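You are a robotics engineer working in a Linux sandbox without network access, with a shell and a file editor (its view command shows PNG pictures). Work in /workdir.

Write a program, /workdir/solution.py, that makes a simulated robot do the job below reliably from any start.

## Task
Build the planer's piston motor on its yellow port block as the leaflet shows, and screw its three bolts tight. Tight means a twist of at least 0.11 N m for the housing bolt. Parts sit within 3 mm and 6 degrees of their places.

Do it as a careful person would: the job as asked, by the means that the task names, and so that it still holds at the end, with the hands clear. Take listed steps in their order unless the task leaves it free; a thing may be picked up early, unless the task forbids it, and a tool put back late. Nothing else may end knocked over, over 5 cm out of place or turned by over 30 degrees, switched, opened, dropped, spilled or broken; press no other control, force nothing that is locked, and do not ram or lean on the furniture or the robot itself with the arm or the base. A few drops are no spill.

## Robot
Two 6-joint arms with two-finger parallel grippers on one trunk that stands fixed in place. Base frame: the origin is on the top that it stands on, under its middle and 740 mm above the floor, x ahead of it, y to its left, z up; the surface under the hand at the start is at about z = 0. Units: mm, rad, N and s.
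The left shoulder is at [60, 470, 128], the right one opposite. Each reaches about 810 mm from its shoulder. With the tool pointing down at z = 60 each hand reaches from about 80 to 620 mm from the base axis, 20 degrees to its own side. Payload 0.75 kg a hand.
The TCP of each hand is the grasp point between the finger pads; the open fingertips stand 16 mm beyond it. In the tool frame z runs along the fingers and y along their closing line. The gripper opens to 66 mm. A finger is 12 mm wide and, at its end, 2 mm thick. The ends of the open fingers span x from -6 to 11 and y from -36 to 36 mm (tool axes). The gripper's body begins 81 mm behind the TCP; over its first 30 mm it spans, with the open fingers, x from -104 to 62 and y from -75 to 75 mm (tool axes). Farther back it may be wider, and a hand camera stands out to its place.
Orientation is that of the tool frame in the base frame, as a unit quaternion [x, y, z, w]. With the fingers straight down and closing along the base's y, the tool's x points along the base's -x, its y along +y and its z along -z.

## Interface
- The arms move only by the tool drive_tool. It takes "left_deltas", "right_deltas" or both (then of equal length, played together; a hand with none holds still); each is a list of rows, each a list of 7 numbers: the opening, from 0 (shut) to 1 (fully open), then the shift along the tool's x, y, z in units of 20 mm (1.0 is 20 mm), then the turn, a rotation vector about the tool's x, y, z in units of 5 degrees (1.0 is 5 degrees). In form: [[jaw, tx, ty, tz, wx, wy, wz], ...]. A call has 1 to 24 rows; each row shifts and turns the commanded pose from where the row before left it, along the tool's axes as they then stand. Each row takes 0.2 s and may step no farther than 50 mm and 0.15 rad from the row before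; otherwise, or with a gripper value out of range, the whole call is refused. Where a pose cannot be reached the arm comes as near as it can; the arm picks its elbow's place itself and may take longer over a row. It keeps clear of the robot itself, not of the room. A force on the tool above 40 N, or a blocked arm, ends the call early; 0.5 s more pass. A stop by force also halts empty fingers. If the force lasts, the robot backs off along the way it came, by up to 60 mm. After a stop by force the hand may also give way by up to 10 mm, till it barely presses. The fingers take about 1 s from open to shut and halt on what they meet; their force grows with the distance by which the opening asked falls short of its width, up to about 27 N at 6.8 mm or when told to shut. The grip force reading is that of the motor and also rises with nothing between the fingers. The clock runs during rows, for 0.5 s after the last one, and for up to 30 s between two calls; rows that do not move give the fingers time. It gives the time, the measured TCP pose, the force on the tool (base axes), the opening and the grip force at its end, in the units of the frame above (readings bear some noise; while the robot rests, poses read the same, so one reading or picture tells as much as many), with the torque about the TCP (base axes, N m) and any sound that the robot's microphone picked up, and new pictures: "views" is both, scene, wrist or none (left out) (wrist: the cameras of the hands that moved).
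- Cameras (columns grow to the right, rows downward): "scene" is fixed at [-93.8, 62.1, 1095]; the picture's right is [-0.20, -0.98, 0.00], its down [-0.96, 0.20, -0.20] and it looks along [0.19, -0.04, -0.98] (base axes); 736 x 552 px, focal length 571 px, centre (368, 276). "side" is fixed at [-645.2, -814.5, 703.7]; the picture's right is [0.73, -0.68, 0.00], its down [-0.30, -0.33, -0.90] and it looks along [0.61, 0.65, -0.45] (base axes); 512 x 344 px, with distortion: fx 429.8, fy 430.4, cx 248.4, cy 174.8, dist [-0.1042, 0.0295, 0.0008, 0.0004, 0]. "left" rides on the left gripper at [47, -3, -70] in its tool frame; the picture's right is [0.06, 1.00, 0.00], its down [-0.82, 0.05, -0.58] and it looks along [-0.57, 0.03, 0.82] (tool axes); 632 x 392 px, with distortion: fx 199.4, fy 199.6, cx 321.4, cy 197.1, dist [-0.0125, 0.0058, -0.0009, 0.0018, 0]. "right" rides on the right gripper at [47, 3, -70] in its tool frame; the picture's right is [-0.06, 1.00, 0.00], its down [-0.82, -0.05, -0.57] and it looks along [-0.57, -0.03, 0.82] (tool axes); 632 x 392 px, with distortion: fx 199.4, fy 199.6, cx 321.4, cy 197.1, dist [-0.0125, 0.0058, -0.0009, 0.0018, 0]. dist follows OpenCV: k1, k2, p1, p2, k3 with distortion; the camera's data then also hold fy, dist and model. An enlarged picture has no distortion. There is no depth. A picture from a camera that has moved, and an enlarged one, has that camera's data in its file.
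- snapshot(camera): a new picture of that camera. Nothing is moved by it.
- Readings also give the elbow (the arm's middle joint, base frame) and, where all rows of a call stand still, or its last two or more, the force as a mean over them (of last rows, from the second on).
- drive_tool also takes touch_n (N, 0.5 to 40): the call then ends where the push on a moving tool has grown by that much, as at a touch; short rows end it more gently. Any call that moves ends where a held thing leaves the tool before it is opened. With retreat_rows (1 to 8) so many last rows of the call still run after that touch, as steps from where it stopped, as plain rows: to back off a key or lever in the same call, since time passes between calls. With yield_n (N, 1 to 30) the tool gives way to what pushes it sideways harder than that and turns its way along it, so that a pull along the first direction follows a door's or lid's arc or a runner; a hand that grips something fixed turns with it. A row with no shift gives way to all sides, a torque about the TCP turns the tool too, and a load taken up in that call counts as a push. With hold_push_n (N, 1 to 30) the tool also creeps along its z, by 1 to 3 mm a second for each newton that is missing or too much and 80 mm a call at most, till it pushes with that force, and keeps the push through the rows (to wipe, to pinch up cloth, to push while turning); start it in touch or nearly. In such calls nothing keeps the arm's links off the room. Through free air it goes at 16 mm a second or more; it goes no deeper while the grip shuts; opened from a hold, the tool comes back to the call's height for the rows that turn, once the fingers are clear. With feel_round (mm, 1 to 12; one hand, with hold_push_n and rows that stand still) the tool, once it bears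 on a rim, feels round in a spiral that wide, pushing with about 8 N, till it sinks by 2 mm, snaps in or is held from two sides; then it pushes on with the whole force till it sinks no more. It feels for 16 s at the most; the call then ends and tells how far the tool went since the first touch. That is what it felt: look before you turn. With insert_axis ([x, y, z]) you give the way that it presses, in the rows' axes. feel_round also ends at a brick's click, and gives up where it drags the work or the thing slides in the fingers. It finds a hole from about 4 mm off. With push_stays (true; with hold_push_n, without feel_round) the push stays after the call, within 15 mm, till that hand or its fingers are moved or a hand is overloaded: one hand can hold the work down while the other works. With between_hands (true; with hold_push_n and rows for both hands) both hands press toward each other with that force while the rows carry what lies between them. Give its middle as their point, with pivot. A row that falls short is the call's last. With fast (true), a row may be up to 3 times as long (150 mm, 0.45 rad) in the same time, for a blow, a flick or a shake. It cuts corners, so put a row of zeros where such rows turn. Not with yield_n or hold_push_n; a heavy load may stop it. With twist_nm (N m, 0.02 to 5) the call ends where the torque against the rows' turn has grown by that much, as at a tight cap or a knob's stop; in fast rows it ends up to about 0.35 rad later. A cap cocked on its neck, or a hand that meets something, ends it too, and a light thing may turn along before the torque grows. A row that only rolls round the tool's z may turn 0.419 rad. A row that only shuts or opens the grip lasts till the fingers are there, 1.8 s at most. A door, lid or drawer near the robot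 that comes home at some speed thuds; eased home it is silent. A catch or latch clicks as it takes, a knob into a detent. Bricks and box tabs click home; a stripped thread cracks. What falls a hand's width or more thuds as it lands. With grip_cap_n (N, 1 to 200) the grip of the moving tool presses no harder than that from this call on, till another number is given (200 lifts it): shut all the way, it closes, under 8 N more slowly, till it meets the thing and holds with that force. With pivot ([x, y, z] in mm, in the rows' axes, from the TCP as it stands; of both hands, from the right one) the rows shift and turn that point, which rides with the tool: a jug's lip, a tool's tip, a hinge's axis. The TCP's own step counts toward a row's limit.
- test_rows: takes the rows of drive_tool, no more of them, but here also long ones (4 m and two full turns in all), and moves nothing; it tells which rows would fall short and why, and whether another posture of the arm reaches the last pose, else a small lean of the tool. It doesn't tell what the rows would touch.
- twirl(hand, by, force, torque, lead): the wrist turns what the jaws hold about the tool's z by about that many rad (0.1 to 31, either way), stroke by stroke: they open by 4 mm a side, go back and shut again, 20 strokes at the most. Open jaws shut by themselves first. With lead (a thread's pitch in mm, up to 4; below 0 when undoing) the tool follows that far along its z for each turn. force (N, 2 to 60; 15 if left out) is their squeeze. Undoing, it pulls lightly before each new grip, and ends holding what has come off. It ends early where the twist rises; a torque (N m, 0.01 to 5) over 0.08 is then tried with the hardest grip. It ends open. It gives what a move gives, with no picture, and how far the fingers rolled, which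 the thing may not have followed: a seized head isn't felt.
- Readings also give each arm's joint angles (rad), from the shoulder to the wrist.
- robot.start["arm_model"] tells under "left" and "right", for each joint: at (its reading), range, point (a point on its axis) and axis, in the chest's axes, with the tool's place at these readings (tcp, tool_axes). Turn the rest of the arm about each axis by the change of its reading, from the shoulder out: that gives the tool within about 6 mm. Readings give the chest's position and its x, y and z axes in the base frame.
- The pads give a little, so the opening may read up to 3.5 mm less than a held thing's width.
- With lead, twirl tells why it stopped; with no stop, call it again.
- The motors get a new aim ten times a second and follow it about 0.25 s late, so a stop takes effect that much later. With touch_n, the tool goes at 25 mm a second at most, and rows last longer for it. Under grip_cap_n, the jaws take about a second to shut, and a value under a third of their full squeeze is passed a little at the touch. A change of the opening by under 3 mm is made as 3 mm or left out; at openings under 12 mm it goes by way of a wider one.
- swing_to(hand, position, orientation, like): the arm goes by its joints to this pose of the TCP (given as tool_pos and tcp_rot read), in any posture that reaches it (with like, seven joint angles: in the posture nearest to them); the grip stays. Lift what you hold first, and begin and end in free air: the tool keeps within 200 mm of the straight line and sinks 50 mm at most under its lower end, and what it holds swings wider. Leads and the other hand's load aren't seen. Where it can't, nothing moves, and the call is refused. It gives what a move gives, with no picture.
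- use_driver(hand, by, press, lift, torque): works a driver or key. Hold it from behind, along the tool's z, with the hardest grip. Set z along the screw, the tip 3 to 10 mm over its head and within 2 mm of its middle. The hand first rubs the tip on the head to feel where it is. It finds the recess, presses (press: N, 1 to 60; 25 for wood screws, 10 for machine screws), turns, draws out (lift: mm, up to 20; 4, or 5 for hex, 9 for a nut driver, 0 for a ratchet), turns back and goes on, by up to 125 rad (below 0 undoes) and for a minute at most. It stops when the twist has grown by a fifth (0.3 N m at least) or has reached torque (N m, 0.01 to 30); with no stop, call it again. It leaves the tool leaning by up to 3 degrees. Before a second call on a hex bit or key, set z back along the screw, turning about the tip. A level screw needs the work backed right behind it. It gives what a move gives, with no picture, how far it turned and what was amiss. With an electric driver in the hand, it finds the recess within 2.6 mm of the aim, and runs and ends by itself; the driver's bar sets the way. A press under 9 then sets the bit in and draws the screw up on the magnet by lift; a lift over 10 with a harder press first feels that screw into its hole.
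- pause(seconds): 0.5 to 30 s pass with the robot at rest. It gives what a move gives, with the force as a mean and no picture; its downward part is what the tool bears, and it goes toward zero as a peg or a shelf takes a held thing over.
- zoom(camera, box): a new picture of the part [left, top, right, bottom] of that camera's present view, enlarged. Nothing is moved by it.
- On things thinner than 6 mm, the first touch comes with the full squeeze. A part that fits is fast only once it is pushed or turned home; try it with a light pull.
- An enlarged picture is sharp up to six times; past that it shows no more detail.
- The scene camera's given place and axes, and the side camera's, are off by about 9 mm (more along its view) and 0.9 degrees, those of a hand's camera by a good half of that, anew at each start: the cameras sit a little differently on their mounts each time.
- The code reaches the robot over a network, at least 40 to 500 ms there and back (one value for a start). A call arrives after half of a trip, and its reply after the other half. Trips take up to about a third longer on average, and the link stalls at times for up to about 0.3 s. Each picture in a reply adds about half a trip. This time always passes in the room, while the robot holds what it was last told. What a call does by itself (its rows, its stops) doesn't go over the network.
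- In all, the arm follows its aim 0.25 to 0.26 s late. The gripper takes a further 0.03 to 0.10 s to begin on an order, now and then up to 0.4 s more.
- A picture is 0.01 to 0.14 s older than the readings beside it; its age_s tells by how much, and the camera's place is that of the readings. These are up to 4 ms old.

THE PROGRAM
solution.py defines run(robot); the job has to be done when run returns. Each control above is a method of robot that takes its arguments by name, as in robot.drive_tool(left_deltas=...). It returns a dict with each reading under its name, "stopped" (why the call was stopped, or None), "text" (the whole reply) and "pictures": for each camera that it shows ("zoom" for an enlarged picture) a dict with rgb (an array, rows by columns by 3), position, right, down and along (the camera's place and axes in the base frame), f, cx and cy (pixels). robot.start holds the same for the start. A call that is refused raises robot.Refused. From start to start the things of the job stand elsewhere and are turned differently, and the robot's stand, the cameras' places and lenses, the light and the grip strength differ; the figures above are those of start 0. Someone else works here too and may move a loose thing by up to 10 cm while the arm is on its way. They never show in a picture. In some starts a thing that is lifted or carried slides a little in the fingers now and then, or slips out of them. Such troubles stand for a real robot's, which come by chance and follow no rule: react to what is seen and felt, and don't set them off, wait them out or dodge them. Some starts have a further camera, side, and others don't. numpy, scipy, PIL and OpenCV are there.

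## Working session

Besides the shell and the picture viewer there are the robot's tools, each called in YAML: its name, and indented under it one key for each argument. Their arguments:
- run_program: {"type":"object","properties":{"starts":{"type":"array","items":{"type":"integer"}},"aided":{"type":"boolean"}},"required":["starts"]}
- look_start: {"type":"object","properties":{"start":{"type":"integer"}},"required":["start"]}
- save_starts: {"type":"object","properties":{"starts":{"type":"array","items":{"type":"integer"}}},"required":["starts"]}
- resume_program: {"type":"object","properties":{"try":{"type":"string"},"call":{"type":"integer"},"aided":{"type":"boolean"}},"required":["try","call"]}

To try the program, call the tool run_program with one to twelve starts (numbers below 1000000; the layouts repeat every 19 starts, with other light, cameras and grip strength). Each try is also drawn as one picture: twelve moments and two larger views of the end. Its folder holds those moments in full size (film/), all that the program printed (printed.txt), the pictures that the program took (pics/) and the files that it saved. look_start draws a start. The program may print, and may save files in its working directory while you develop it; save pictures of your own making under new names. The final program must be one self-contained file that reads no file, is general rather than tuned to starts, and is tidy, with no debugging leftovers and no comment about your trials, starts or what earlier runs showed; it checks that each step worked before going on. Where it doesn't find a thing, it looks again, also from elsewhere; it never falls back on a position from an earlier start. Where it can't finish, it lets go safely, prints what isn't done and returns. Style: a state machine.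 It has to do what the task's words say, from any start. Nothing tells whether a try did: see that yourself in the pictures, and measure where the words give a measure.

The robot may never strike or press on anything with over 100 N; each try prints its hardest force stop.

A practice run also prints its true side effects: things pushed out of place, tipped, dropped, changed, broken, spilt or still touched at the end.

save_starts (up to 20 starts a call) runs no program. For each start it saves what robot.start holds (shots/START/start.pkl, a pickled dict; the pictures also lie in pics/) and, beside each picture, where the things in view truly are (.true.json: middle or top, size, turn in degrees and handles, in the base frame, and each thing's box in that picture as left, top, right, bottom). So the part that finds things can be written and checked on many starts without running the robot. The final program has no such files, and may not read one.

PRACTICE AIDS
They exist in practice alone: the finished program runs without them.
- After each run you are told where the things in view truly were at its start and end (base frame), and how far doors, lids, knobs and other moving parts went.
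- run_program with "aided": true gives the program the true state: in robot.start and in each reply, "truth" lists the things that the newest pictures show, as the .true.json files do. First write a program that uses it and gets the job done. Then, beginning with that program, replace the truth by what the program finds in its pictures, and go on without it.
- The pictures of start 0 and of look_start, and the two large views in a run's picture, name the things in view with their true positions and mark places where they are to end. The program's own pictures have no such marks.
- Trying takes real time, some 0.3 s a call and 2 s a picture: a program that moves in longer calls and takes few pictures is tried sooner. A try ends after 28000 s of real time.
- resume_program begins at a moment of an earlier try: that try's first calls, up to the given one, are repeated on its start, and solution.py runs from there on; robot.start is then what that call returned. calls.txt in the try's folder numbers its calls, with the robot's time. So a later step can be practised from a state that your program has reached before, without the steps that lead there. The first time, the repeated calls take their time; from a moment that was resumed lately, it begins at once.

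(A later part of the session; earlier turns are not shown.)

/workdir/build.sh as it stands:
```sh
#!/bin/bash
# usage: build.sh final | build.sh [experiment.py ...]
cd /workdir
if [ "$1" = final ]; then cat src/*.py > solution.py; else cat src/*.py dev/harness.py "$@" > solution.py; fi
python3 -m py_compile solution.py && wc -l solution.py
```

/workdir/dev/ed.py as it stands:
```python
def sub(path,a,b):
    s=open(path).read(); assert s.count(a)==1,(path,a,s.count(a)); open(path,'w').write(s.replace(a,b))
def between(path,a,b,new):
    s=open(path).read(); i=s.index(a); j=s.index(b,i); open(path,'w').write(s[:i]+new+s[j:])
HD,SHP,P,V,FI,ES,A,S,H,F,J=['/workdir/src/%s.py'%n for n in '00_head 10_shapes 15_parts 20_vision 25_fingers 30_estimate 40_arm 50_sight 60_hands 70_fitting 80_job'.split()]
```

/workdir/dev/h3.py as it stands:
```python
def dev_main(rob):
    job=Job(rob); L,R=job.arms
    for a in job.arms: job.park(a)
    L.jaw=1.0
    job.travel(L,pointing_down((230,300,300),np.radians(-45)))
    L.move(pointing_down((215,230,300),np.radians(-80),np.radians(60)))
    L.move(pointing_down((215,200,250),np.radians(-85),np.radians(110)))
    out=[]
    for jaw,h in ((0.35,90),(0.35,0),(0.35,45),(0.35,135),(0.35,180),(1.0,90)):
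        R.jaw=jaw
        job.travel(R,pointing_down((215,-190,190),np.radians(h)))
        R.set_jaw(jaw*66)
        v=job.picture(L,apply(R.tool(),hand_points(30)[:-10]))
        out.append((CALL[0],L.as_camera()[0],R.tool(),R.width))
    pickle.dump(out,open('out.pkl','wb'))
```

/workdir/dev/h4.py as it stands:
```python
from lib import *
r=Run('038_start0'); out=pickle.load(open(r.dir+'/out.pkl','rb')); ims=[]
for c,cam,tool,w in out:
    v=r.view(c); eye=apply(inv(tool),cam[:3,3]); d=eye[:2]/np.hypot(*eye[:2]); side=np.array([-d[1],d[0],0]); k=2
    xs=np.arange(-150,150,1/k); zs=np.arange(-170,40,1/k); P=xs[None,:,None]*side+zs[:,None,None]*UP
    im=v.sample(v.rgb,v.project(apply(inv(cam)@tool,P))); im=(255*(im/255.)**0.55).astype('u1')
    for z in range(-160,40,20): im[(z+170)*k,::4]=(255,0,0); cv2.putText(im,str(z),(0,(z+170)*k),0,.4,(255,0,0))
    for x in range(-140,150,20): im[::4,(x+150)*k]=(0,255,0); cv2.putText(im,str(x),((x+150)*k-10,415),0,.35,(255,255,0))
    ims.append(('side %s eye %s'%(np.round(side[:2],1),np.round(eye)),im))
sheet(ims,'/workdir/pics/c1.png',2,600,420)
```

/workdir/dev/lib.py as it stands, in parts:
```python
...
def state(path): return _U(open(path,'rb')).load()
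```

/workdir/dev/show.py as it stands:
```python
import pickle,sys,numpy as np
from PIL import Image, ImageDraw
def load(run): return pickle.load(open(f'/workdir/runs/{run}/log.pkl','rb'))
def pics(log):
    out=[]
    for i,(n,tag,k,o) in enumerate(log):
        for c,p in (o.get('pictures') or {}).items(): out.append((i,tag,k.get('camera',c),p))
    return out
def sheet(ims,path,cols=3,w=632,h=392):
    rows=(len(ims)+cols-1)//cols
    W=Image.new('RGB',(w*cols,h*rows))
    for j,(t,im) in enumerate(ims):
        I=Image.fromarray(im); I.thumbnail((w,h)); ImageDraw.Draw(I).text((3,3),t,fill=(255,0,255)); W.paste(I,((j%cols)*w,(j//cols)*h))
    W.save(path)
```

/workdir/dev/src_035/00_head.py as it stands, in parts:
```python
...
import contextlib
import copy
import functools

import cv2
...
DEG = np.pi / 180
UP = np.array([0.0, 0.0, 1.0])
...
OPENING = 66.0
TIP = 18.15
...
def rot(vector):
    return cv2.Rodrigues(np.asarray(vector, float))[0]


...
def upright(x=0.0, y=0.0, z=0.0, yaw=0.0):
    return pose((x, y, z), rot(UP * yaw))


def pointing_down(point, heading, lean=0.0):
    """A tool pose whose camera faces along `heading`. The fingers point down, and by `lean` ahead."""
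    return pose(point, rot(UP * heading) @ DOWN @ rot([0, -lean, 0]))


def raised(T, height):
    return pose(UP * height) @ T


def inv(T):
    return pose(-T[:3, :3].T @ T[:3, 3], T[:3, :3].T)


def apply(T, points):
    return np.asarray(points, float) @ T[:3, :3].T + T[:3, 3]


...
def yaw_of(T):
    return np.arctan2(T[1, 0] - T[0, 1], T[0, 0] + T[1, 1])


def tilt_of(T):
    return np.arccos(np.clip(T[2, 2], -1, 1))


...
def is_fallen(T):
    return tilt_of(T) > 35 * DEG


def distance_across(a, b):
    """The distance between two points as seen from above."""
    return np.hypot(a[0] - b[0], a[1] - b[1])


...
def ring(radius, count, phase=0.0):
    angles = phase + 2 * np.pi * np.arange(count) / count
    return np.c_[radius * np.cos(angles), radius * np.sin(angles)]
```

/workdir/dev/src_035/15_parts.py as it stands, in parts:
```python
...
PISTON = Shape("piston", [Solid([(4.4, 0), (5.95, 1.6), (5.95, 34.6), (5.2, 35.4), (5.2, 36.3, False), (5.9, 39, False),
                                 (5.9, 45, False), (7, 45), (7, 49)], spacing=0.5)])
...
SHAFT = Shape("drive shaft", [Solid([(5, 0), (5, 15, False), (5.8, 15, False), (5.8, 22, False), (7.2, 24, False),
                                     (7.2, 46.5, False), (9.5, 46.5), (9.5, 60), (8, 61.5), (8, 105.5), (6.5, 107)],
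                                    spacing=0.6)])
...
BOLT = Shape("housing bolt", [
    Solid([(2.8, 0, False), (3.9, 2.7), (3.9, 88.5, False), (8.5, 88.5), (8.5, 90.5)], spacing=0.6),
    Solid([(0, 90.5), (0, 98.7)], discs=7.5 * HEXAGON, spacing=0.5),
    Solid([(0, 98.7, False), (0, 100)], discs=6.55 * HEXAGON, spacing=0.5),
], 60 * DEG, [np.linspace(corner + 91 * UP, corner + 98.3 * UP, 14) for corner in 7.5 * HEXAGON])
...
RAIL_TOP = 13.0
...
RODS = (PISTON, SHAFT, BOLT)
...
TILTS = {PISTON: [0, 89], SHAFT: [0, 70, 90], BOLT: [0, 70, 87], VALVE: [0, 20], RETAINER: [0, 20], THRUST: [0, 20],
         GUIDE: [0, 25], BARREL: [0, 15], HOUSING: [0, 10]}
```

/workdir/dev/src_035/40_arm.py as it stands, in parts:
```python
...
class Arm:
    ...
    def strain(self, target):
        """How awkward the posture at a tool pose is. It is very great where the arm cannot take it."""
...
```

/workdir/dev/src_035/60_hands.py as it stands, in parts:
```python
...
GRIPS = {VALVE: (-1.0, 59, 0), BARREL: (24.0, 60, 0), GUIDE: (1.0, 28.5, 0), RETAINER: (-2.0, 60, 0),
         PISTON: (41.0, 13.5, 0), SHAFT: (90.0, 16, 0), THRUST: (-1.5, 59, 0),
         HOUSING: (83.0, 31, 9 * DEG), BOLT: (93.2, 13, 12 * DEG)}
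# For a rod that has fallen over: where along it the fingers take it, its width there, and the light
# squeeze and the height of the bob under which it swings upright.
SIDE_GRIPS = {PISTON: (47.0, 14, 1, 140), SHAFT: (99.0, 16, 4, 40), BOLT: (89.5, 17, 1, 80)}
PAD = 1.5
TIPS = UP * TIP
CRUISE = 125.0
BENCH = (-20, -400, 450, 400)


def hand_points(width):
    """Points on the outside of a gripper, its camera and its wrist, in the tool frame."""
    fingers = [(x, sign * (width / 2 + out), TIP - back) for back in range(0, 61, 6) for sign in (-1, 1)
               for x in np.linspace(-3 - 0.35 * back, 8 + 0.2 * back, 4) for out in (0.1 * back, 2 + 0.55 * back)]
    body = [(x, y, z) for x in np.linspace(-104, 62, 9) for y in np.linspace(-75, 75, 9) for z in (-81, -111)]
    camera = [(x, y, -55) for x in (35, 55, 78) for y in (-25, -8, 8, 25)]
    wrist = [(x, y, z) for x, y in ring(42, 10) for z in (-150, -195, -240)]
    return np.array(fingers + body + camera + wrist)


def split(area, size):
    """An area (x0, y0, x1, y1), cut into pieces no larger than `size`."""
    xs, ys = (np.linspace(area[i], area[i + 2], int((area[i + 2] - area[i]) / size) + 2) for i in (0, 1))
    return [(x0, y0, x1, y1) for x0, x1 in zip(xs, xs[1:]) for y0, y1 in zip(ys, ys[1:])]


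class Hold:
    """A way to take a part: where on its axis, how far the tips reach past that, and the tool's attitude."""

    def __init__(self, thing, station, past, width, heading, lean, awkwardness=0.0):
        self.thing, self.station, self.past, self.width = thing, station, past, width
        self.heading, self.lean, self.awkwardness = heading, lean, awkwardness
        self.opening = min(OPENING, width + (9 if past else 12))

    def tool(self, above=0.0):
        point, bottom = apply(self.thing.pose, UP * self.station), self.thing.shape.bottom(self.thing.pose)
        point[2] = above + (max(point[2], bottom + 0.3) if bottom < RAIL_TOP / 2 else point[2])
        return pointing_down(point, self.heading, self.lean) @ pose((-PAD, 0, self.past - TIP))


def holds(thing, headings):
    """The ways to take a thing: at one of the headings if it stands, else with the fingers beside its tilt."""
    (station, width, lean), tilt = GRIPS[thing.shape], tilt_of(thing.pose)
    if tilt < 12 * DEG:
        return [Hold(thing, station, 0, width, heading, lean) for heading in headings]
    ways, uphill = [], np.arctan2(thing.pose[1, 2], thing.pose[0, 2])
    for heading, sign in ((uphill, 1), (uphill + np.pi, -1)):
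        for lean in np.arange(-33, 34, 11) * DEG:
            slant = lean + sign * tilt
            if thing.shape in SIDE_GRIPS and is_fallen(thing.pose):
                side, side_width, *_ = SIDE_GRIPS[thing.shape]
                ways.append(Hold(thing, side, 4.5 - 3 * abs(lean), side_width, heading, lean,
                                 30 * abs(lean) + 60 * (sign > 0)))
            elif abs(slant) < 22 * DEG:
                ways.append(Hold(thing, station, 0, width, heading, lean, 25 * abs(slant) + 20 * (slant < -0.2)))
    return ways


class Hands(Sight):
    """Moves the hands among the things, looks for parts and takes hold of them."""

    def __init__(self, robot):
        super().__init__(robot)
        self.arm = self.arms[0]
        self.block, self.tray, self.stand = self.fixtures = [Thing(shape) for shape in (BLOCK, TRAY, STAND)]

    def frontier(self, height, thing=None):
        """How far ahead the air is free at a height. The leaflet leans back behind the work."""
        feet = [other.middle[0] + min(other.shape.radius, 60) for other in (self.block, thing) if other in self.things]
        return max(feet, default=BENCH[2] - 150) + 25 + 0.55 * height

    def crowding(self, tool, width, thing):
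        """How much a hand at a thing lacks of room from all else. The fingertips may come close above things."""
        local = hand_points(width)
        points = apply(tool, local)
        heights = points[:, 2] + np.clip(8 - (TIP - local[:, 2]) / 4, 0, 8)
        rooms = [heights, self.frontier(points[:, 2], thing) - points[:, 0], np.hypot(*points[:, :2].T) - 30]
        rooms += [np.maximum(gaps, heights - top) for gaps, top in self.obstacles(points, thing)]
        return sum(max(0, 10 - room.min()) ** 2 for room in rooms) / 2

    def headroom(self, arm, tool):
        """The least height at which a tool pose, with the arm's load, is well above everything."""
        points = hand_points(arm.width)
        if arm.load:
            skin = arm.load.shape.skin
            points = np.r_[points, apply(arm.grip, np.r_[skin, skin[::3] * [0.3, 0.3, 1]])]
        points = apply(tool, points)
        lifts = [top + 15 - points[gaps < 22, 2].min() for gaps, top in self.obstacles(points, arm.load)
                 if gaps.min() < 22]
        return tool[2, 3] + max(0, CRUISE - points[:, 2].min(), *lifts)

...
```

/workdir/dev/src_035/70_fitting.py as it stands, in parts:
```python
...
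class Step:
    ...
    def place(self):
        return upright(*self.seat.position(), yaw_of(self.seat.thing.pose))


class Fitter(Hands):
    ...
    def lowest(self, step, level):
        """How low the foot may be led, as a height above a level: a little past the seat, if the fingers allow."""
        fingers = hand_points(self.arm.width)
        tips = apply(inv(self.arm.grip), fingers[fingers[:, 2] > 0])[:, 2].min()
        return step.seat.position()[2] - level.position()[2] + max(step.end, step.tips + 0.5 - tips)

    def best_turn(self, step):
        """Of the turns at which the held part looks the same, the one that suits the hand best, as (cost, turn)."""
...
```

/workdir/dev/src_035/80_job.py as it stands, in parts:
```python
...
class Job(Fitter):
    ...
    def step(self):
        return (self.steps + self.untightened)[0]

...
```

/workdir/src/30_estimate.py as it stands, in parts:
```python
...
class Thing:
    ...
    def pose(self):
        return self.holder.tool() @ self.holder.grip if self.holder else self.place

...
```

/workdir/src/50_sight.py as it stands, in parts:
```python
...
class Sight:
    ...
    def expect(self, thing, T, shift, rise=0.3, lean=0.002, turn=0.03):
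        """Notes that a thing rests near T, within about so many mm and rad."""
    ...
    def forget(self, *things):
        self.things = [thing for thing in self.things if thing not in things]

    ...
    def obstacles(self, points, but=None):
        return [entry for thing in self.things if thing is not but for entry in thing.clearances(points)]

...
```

View /workdir/pics/c1.png

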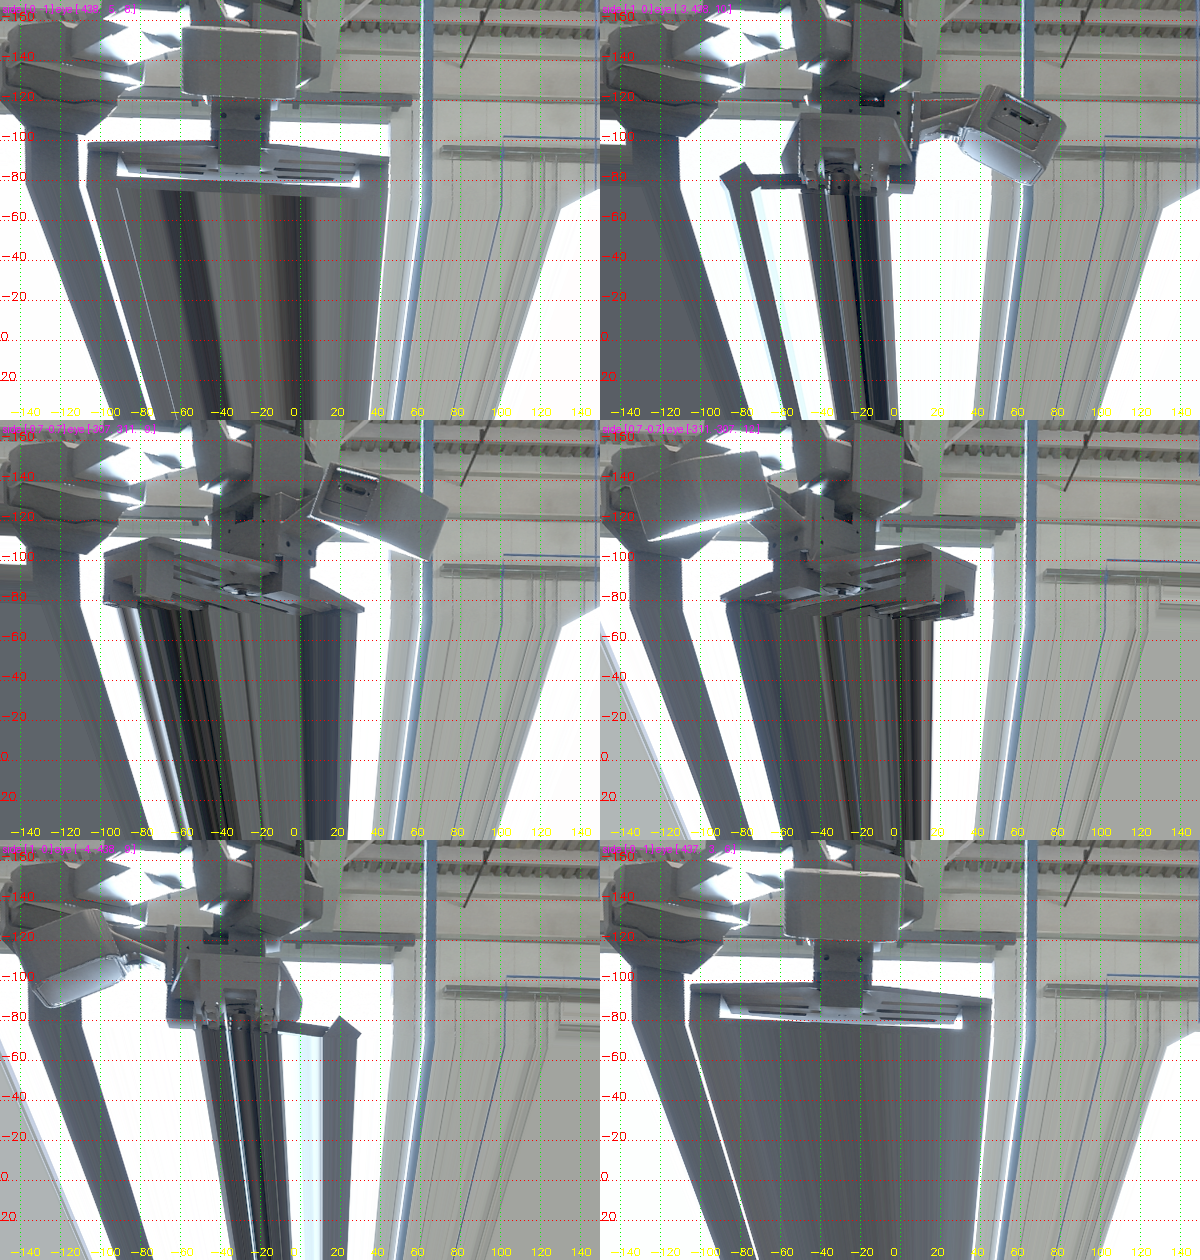

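```bash
cd /workdir && sed -i 's/L.move(pointing_down((215,200,250),np.radians(-85),np.radians(110)))/L.move(pointing_down((215,190,225),np.radians(-85),np.radians(92)))/; s/R.set_jaw(jaw\*66)/R.set_jaw(jaw*66); /; s/pointing_down((215,-190,190)/pointing_down((215,-190,230)/; s/hand_points(30)\[:-10\]/hand_points(30)[:-10]*1.1+[0,0,30]/' dev/h3.py && sed -i 's/((0.35,90),(0.35,0),(0.35,45),(0.35,135),(0.35,180),(1.0,90))/((0.35,90),(0.35,0),(0.35,180),(0.35,-90),(1.0,90),(0.35,45))/' dev/h3.py && ./build.sh dev/h3.py
```

```text
2063 solution.py
```

run_program:
  starts: [0]
  aided: true

```text
start 0: the program ran to its end; ended at 81 s after 36 calls; force stops 0; side effects: none; picture: runs/039_start0/film.png
truly, at the start (base frame, mm): valve plate middle [75.0, 145.0, 16.0], turned -70.0 degrees; cylinder barrel middle [175.0, 179.0, 24.0], turned -86.0 degrees; ball guide middle [295.0, 129.0, 7.0], turned -108.0 degrees; piston retainer middle [75.0, 235.0, 15.0], turned -90.0 degrees; motor piston middle [59.0, -169.0, 29.0], turned -90.0 degrees; motor piston middle [59.0, -215.0, 29.0], turned -90.0 degrees; motor piston middle [59.0, -261.0, 29.0], turned -90.0 degrees; motor piston middle [105.0, -169.0, 29.0], turned -90.0 degrees; motor piston middle [105.0, -215.0, 29.0], turned -90.0 degrees; motor piston middle [105.0, -261.0, 29.0], turned -90.0 degrees; motor piston middle [151.0, -169.0, 29.0], turned -90.0 degrees; motor piston middle [151.0, -215.0, 29.0], turned -90.0 degrees; motor piston middle [151.0, -261.0, 29.0], turned -90.0 degrees; drive shaft middle [250.0, -166.0, 58.0], turned -90.0 degrees; thrust plate middle [75.0, 325.0, 16.0], turned -90.0 degrees; motor housing middle [210.0, 320.0, 49.0], turned -80.0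 degrees
truly, at the end (base frame, mm): valve plate middle [75.0, 145.0, 16.0], turned -70.0 degrees; cylinder barrel middle [175.0, 179.0, 24.0], turned -86.0 degrees; ball guide middle [295.0, 129.0, 7.0], turned -108.0 degrees; piston retainer middle [75.0, 235.0, 15.0], turned -90.0 degrees; motor piston middle [59.0, -169.0, 29.0], turned -90.0 degrees; motor piston middle [59.0, -215.0, 29.0], turned -90.0 degrees; motor piston middle [59.0, -261.0, 29.0], turned -90.0 degrees; motor piston middle [105.0, -169.0, 29.0], turned -90.0 degrees; motor piston middle [105.0, -215.0, 29.0], turned -90.0 degrees; motor piston middle [105.0, -261.0, 29.0], turned -90.0 degrees; motor piston middle [151.0, -169.0, 29.0], turned -90.0 degrees; motor piston middle [151.0, -215.0, 29.0], turned -90.0 degrees; motor piston middle [151.0, -261.0, 29.0], turned -90.0 degrees; drive shaft middle [250.0, -166.0, 58.0], turned -90.0 degrees; thrust plate middle [75.0, 325.0, 16.0], turned -90.0 degrees; motor housing middle [210.0, 320.0, 49.0], turned -80.0 degrees
calls 36 wall 49 cpu 1
```

```bash
cd /workdir/dev && sed -i "s/038_start0/039_start0/; s/np.arange(-170,40,1\/k)/np.arange(-170,40,1\/k)/" h4.py && python3 h4.py
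```

```text
(no output)
```

View /workdir/pics/c1.png

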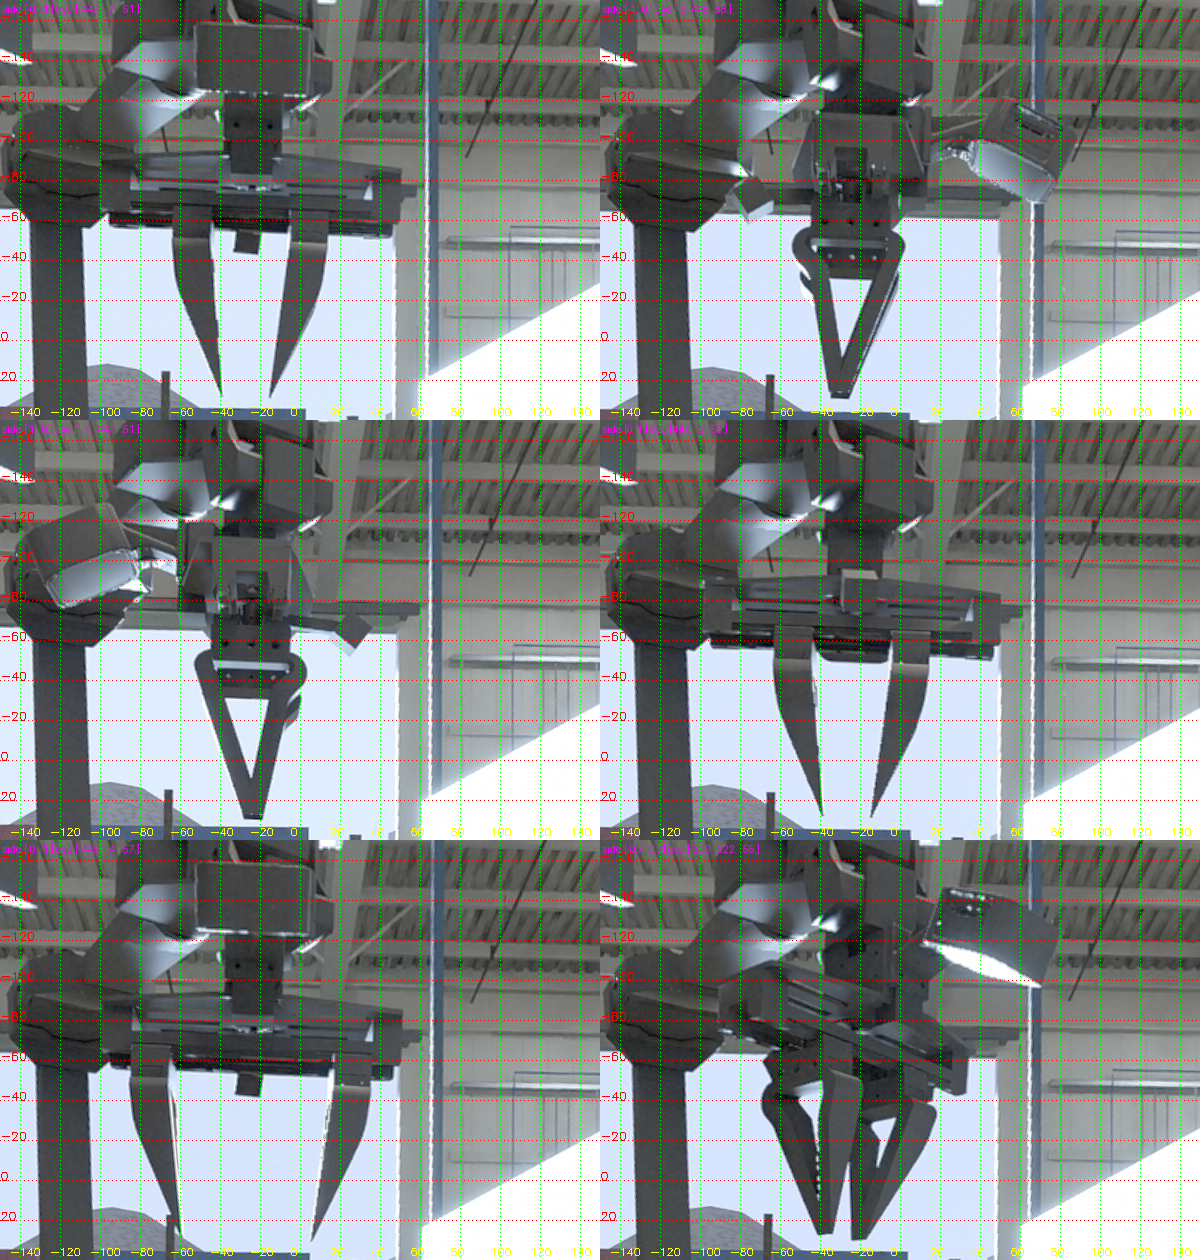

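```bash
cd /workdir/dev && python3 - <<'E'
from ed import *
between(H,'# For a rod that has fallen over','PAD = 1.5','''# For a rod that has fallen over: where along it the fingers take it, its width there, and the light
# squeeze and the height of the bob under which it swings upright.
SIDE_GRIPS = {PISTON: (47.0, 14, 1, 140), SHAFT: (99.0, 16, 4, 40), BOLT: (89.5, 17, 1, 80)}
# Where else a fallen rod can be taken to get it out of a cramped place, and its widths there, best first.
MAKESHIFTS = {PISTON: [(26, 12), (9, 12), (47, 14)], SHAFT: [(53, 19), (72, 16), (35, 14.5), (95, 16), (8, 10)],
              BOLT: [(62, 8), (42, 8), (89.5, 17), (22, 8)]}
''')
between(H,'def hand_points','def split','''def patch(xs, ys, z):
    """Points that cover a level rectangle, at most 9 mm apart."""
    xs, ys = (np.linspace(low, high, int((high - low) / 9) + 2) for low, high in (xs, ys))
    return [(x, y, z) for x in xs for y in ys]


def hand_points(width):
    """Points on the outside of a gripper, its cameras and its wrist, in the tool frame."""
    fingers = [(x, sign * (width / 2 + out), TIP - back) for back in range(0, 80, 5) for sign in (-1, 1)
               for x in np.linspace(-2.5 - 0.35 * back, 8 + 0.25 * back, 4)
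               for out in (0.1 * back, min(1.6 + 0.48 * back, 26))]
    body = patch((-28, 28), (-75, 75), -79) + patch((-104, -36), (-24, 24), -79) + patch((36, 62), (-10, 10), -66)
    wrist = [(x, y, z) for x, y in ring(42, 10) for z in (-150, -195, -240)]
    return np.array(fingers + body + wrist)


''')
between(H,'class Hold:','class Hands','''class Hold:
    """A way to take a part: where on its axis, how far the tips reach past that, and the tool's attitude.

    A `makeshift` one only serves to lay the part down elsewhere.
    """

    def __init__(self, thing, station, past, width, heading, lean, awkwardness=0.0, makeshift=False):
        self.thing, self.station, self.past, self.width = thing, station, past, width
        self.heading, self.lean, self.awkwardness, self.makeshift = heading, lean, awkwardness, makeshift
        self.opening = min(OPENING, width + (6 if makeshift else 9 if past else 12))

    def tool(self, above=0.0):
        point, bottom = apply(self.thing.pose, UP * self.station), self.thing.shape.bottom(self.thing.pose)
        point[2] = above + (max(point[2], bottom + 0.3) if bottom < RAIL_TOP / 2 else point[2])
        return pointing_down(point, self.heading, self.lean) @ pose((-PAD, 0, self.past - TIP))


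def side_holds(thing, heading, lean, awkwardness):
    """The ways to take a fallen rod with the fingers beside it, or a piston with them at its ends."""
    station, width, *_ = SIDE_GRIPS[thing.shape]
    ways = [Hold(thing, station, 4.5 - 3 * abs(lean), width, heading, lean, awkwardness)]
    for rank, (station, width) in enumerate(MAKESHIFTS[thing.shape]):
        for past, toll in ((2.5 - 2 * abs(lean), 80), (-0.14 * width, 130)):
            ways.append(Hold(thing, station, past, width, heading, lean, 30 * abs(lean) + toll + 8 * rank, True))
    if thing.shape is PISTON:
        ways.append(Hold(thing, PISTON.height / 2, 2, PISTON.height, heading + np.pi / 2, lean, 100, True))
    return ways


def holds(thing, headings):
    """The ways to take a thing: at one of the headings if it stands, else with the fingers beside its tilt."""
    (station, width, lean), tilt = GRIPS[thing.shape], tilt_of(thing.pose)
    if tilt < 12 * DEG:
        return [Hold(thing, station, 0, width, heading, lean) for heading in headings]
    ways, uphill = [], np.arctan2(thing.pose[1, 2], thing.pose[0, 2])
    for heading, sign in ((uphill, 1), (uphill + np.pi, -1)):
        for lean in np.arange(-33, 34, 11) * DEG:
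            slant = lean + sign * tilt
            if thing.shape in RODS and is_fallen(thing.pose):
                ways += side_holds(thing, heading, lean, 30 * abs(lean) + 60 * (sign > 0))
            elif abs(slant) < 22 * DEG:
                ways.append(Hold(thing, station, 0, width, heading, lean, 25 * abs(slant) + 20 * (slant < -0.2)))
    return ways


''')
between(H,'    def crowding','    def headroom','''    def crowding(self, tool, width, thing):
        """How much a hand at a thing lacks of room from all else. The fingertips need least of it."""
        local = hand_points(width)
        points, scale = apply(tool, local), np.interp(TIP - local[:, 2], [8, 50], [4, 1])
        rooms = [points[:, 2] + 2, self.frontier(points[:, 2], thing) - points[:, 0], np.hypot(*points[:, :2].T) - 30]
        rooms += [np.maximum(gaps, points[:, 2] - top) for gaps, top in self.obstacles(points, thing)]
        rooms = (scale * rooms).min(axis=1)
        return (np.maximum(10 - rooms, 0) ** 2 / 2 + 40 * np.clip(2 - rooms, 0, 4)).sum()

''')
E
cat > h5.py <<'E'
from lib import *
import importlib
rng=np.random.default_rng(1)
def sample(job,shape):
    while True:
        az=rng.uniform(0,6.28); c=np.array([rng.uniform(30,290),rng.uniform(-330,-70),0])
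        def mk(c,az):
            T=pose(c,rot(UP*az)@rot([0,TILTS[shape][-1]*DEG,0]))@pose(-shape.middle); return raised(T,-shape.bottom(T))
        def free(T):
            p=apply(T,np.r_[shape.points[::6],[(0,0,z) for z in range(0,int(shape.height),3)]])
            return all(not ((g<0)&(p[:,2]<top)).any() for g,top in job.obstacles(p)) and p[:,0].max()<310 and np.hypot(*p[:,:2].T).min()>50 and p[:,0].min()>-10 and np.hypot(p[:,0]-60,p[:,1]+470).min()>110
        if not free(mk(c,az)): continue
        d=np.r_[ring(1,1,az+np.pi/2)[0],0]*rng.choice([-1,1]); hit=False
        for i in range(int(rng.exponential(50))):
            if not free(mk(c+d,az)): hit=True; break
            c=c+d
        if hit and rng.random()<0.5:
            for i in range(20):
                for s in (-1,1):
                    if free(mk(c+0.5*d,az+s*1.2/shape.height)): c=c+0.5*d; az+=s*1.2/shape.height; break
        return mk(c,az)
for shape,st in ((PISTON,'*check7'),(SHAFT,'*check6'),(BOLT,'*check1')):
    job=state(glob.glob('/workdir/runs/037_start5/state_'+st+'.pkl')[0]); part=job.step.part; job.forget(part); arm=job.arms[1]
    if shape is PISTON: job.forget(*[p for p in job.pistons if p.pose[2,3]<30])
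    res=[]
    for i in range(40):
        job.forget(part); T=sample(job,shape); job.expect(part,T,1); t=time.time()
        ways=[(h.awkwardness+c+arm.strain(h.tool()),c,h) for h in holds(part,[]) for c in [job.crowding(h.tool(),h.opening,part)]]
        b=min(ways,key=lambda w:w[0]); hb=min((w for w in ways if not w[2].makeshift),key=lambda w:w[0]); h=b[2]
        res.append((b[1],hb[1],h.makeshift))
        if b[1]>45: print(shape.name,part.middle,'az %.0f'%(np.arctan2(T[1,2],T[0,2])/DEG),'best %.0f crowd %.0f'%b[:2],h.station,h.width,'%.1f'%h.past,'%.0f'%(h.lean/DEG),'head crowd %.0f'%hb[1],'t %.1f'%(time.time()-t))
    res=np.array(res); print(shape.name,'ok best',(res[:,0]<60).mean(),'ok head',(res[:,1]<60).mean(),'makeshift',res[:,2].mean())
E
time python3 h5.py
```

```text
piston [ 204.18 -247.4     6.4 ] az -53 best 220 crowd 64 9 12 -1.7 -33 head crowd 1991 t 0.7
piston [ 278.62 -263.12    6.4 ] az 71 best 705 crowd 553 47 14 -2.0 -11 head crowd 1186 t 0.8
piston [ 169.45 -244.6     6.4 ] az -90 best 413 crowd 305 24.5 49 2.0 0 head crowd 1989 t 0.7
piston [ 276.2  -129.64    6.4 ] az -16 best 268 crowd 110 9 12 -1.7 -33 head crowd 314 t 0.7
piston [ 288.44 -331.55    6.4 ] az 48 best 182 crowd 73 24.5 49 2.0 11 head crowd 674 t 0.8
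piston [ 274.52 -262.76    6.4 ] az 104 best 927 crowd 812 24.5 49 2.0 22 head crowd 3790 t 0.7
piston [ 281.58 -229.17    6.4 ] az 98 best 393 crowd 280 24.5 49 2.0 11 head crowd 1593 t 0.7
piston ok best 0.825 ok head 0.45 makeshift 0.575
drive shaft [ 204.99 -193.6     9.18] az 86 best 279 crowd 108 8 10 -1.4 11 head crowd 297 t 1.0
drive shaft [ 277.87 -266.8     9.18] az -78 best 493 crowd 475 99.0 16 3.3 22 head crowd 475 t 1.0
drive shaft ok best 0.95 ok head 0.7 makeshift 0.275
housing bolt [ 269.24 -201.65    6.24] az -88 best 1087 crowd 950 62 8 -1.1 11 head crowd 2013 t 0.8
housing bolt [ 218.18 -234.73    6.24] az 91 best 1039 crowd 909 62 8 -1.1 0 head crowd 2053 t 0.8
housing bolt [ 266.22 -305.6     6.24] az 78 best 246 crowd 77 22 8 -1.1 -11 head crowd 1463 t 1.0
housing bolt [111.56 -59.65   6.24] az 137 best 75 crowd 64 89.5 17 4.5 0 head crowd 64 t 0.9
housing bolt [ 170.49 -226.3     6.24] az -88 best 570 crowd 439 62 8 -1.1 0 head crowd 1059 t 0.9
housing bolt [ 217.86 -284.8     6.24] az 92 best 1067 crowd 931 62 8 -1.1 -11 head crowd 1870 t 0.9
housing bolt [ 261.6  -315.7     6.24] az 55 best 267 crowd 86 22 8 -1.1 -11 head crowd 894 t 1.0
housing bolt ok best 0.825 ok head 0.575 makeshift 0.425
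real	1m47.639s
user	1m47.077s
sys	0m0.073s
```

```bash
cd /workdir/dev && python3 - <<'E'
from ed import *
between(H,'class Hold:','class Hands','''@dataclasses.dataclass
class Hold:
    """A way to take a part at a station on its axis. The fingertips reach `past` the axis, and `aside` of it.

    A `makeshift` hold only serves to lay the part down elsewhere.
    """

    thing: Thing
    station: float
    width: float
    heading: float
    lean: float
    awkwardness: float = 0.0
    past: float = 0.0
    aside: float = 0.0
    makeshift: bool = False

    @property
    def opening(self):
        return min(OPENING, self.width + (6 if self.makeshift else 9 if self.past else 12))

    def tool(self, above=0.0):
        point, bottom = apply(self.thing.pose, UP * self.station), self.thing.shape.bottom(self.thing.pose)
        point[2] = above + (max(point[2], bottom + 0.3) if bottom < RAIL_TOP / 2 else point[2])
        return pointing_down(point, self.heading, self.lean) @ pose((self.aside - PAD, 0, self.past - TIP))


def side_holds(thing, heading, lean, toll):
    """The ways to take a fallen rod with the fingers beside it, or a piston with them at its ends."""
    ways = [Hold(thing, *SIDE_GRIPS[thing.shape][:2], heading, lean, 30 * abs(lean) + toll, 4.5 - 3 * abs(lean))]
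    for rank, (station, width) in enumerate(MAKESHIFTS[thing.shape]):
        ways += [Hold(thing, station, width, heading, lean, 30 * abs(lean) + toll + 8 * rank, past, makeshift=True)
                 for past, toll in ((2.5 - 2 * abs(lean), 80), (-0.14 * width, 130))]
    if thing.shape is PISTON:
        ways += [Hold(thing, PISTON.height / 2, PISTON.height, heading + np.pi / 2, lean, 100 + 8 * abs(aside), 2,
                      aside, makeshift=True) for aside in (-5, -1, 3)]
    return ways


def holds(thing, headings):
    """The ways to take a thing: at one of the headings if it stands, else with the fingers beside its tilt."""
    (station, width, lean), tilt = GRIPS[thing.shape], tilt_of(thing.pose)
    if tilt < 12 * DEG:
        return [Hold(thing, station, width, heading, lean) for heading in headings]
    ways, uphill = [], np.arctan2(thing.pose[1, 2], thing.pose[0, 2])
    for heading, sign in ((uphill, 1), (uphill + np.pi, -1)):
        for lean in np.arange(-33, 34, 11) * DEG:
            slant = lean + sign * tilt
            if thing.shape in RODS and is_fallen(thing.pose):
                ways += side_holds(thing, heading, lean, 60 * (sign > 0))
            elif abs(slant) < 22 * DEG:
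                ways.append(Hold(thing, station, width, heading, lean, 25 * abs(slant) + 20 * (slant < -0.2)))
    return ways


''')
sub(HD,'import copy\n','import copy\nimport dataclasses\n')
E
cat > h6.py <<'E'
from lib import *
def old_points(width):
    fingers = [(x, sign * (width / 2 + out), TIP - back) for back in range(0, 61, 6) for sign in (-1, 1)
               for x in np.linspace(-3 - 0.35 * back, 8 + 0.2 * back, 4) for out in (0.1 * back, 2 + 0.55 * back)]
    body = [(x, y, z) for x in np.linspace(-104, 62, 9) for y in np.linspace(-75, 75, 9) for z in (-81, -111)]
    camera = [(x, y, -55) for x in (35, 55, 78) for y in (-25, -8, 8, 25)]
    wrist = [(x, y, z) for x, y in ring(42, 10) for z in (-150, -195, -240)]
    return np.array(fingers + body + camera + wrist)
def old(self, tool, width, thing):
    local = old_points(width); points = apply(tool, local)
    heights = points[:, 2] + np.clip(8 - (TIP - local[:, 2]) / 4, 0, 8)
    rooms = [heights, self.frontier(points[:, 2], thing) - points[:, 0], np.hypot(*points[:, :2].T) - 30]
    rooms += [np.maximum(gaps, heights - top) for gaps, top in self.obstacles(points, thing)]
    return sum(max(0, 10 - room.min()) ** 2 for room in rooms) / 2
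new=Hands.crowding
run=sys.argv[1]
for f in sorted(glob.glob('/workdir/runs/%s/state_*.pkl'%run)):
    if 'trouble' in f or 'tighten' in f: continue
    job=state(f)
    if not job.steps: continue
    step=job.step; part=step.part; out=[]
    for cr in (old,new):
        Hands.crowding=cr
        if job.next=='fetch':
            arm=min(job.arms,key=lambda a:distance_across(a.chain.points[0],part.middle)); headings=np.arange(0,360,15)*DEG
            if part.shape is BOLT: headings=yaw_of(part.pose)+np.arange(30,360,60)*DEG
            elif part in job.plates and abs(part.pose[2,3]-RAIL_TOP)<6: headings=yaw_of(job.rail.pose)+np.array([0,np.pi])
            c,h=min(((h.awkwardness+job.crowding(h.tool(),h.opening,part)+arm.strain(h.tool()),h) for h in holds(part,headings)),key=lambda w:w[0])
            out.append('cost %.0f head %.0f (old %.0f new %.0f)'%(c,h.heading/DEG,old(job,h.tool(),h.opening,part),new(job,h.tool(),h.opening,part)))
        elif job.next=='fit':
            c,t=job.best_turn(step); arm=job.arm; seat=raised(step.place(),job.lowest(step,step.seat))@inv(arm.grip@upright(yaw=t))
            out.append('cost %.0f turn %.0f (old %.0f new %.0f)'%(c,t/DEG,old(job,seat,arm.width+9,part),new(job,seat,arm.width+9,part)))
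    print(job.next,part.shape.name,' | '.join(out))
E
python3 h6.py 037_start4
```

```text
fetch valve plate cost 1 head -91 (old 1 new 0) | cost 0 head -91 (old 1 new 0)
fit valve plate cost 3 turn 0 (old 1 new 6) | cost 7 turn 0 (old 1 new 6)
fetch cylinder barrel cost 0 head 285 (old 0 new 0) | cost 0 head 285 (old 0 new 0)
fit cylinder barrel cost 0 turn 0 (old 0 new 0) | cost 0 turn 0 (old 0 new 0)
fetch ball guide cost 6 head 285 (old 6 new 0) | cost 0 head 300 (old 153 new 0)
fit ball guide cost 3 turn 0 (old 3 new 35) | cost 35 turn 0 (old 3 new 35)
fetch piston retainer cost 0 head -91 (old 0 new 0) | cost 0 head -91 (old 0 new 0)
fit piston retainer cost 0 turn 0 (old 0 new 0) | cost 0 turn 0 (old 0 new 0)
fetch piston cost 0 head 90 (old 0 new 0) | cost 0 head 90 (old 0 new 0)
fit piston cost 0 turn 20 (old 0 new 0) | cost 0 turn 20 (old 0 new 0)
fetch piston cost 0 head 90 (old 0 new 0) | cost 0 head 90 (old 0 new 0)
fit piston cost 0 turn 20 (old 0 new 2) | cost 1 turn 350 (old 0 new 0)
fetch piston cost 0 head 90 (old 0 new 0) | cost 0 head 90 (old 0 new 0)
fit piston cost 0 turn 20 (old 0 new 1) | cost 1 turn 20 (old 0 new 1)
fetch piston cost 0 head 75 (old 0 new 0) | cost 0 head 75 (old 0 new 0)
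fit piston cost 0 turn 0 (old 0 new 6) | cost 1 turn 30 (old 0 new 0)
fetch piston cost 0 head 75 (old 0 new 0) | cost 0 head 75 (old 0 new 0)
fit piston cost 0 turn 0 (old 0 new 0) | cost 0 turn 0 (old 0 new 0)
fetch piston cost 0 head 75 (old 0 new 0) | cost 0 head 75 (old 0 new 0)
fit piston cost 0 turn 0 (old 0 new 0) | cost 0 turn 0 (old 0 new 0)
fetch piston cost 0 head 60 (old 0 new 0) | cost 0 head 60 (old 0 new 0)
fit piston cost 0 turn 350 (old 0 new 8) | cost 2 turn 310 (old 0 new 0)
fit piston cost 0 turn 340 (old 0 new 13) | cost 1 turn 310 (old 0 new 0)
fetch piston cost 0 head 60 (old 0 new 0) | cost 0 head 60 (old 0 new 0)
fit piston cost 1 turn 350 (old 1 new 16) | cost 4 turn 50 (old 1 new 0)
fetch piston cost 0 head 75 (old 0 new 0) | cost 0 head 75 (old 0 new 0)
fit piston cost 1 turn 10 (old 1 new 10) | cost 1 turn 30 (old 1 new 0)
fetch drive shaft cost 0 head 60 (old 0 new 0) | cost 0 head 60 (old 0 new 0)
fit drive shaft cost 0 turn 350 (old 0 new 0) | cost 0 turn 350 (old 0 new 0)
fit drive shaft cost 0 turn 0 (old 0 new 0) | cost 0 turn 0 (old 0 new 0)
fetch thrust plate cost 0 head -91 (old 0 new 0) | cost 0 head -91 (old 0 new 0)
fit thrust plate cost 21 turn 330 (old 21 new 0) | cost 0 turn 340 (old 22 new 0)
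fetch motor housing cost 0 head 315 (old 0 new 0) | cost 0 head 315 (old 0 new 0)
fit motor housing cost 2 turn 240 (old 0 new 0) | cost 2 turn 240 (old 0 new 0)
fetch housing bolt cost 0 head 31 (old 0 new 0) | cost 0 head 31 (old 0 new 0)
fit housing bolt cost 1 turn 300 (old 0 new 0) | cost 1 turn 300 (old 0 new 0)
fit housing bolt cost 1 turn 300 (old 0 new 0) | cost 1 turn 300 (old 0 new 0)
fetch housing bolt cost 0 head 30 (old 0 new 0) | cost 0 head 30 (old 0 new 0)
fit housing bolt cost 0 turn 300 (old 0 new 0) | cost 0 turn 300 (old 0 new 0)
fit housing bolt cost 0 turn 300 (old 0 new 0) | cost 0 turn 300 (old 0 new 0)
fetch housing bolt cost 0 head 38 (old 0 new 0) | cost 0 head 38 (old 0 new 0)
fit housing bolt cost 1 turn 300 (old 0 new 0) | cost 1 turn 300 (old 0 new 0)
fit housing bolt cost 0 turn 300 (old 0 new 0) | cost 0 turn 300 (old 0 new 0)
```

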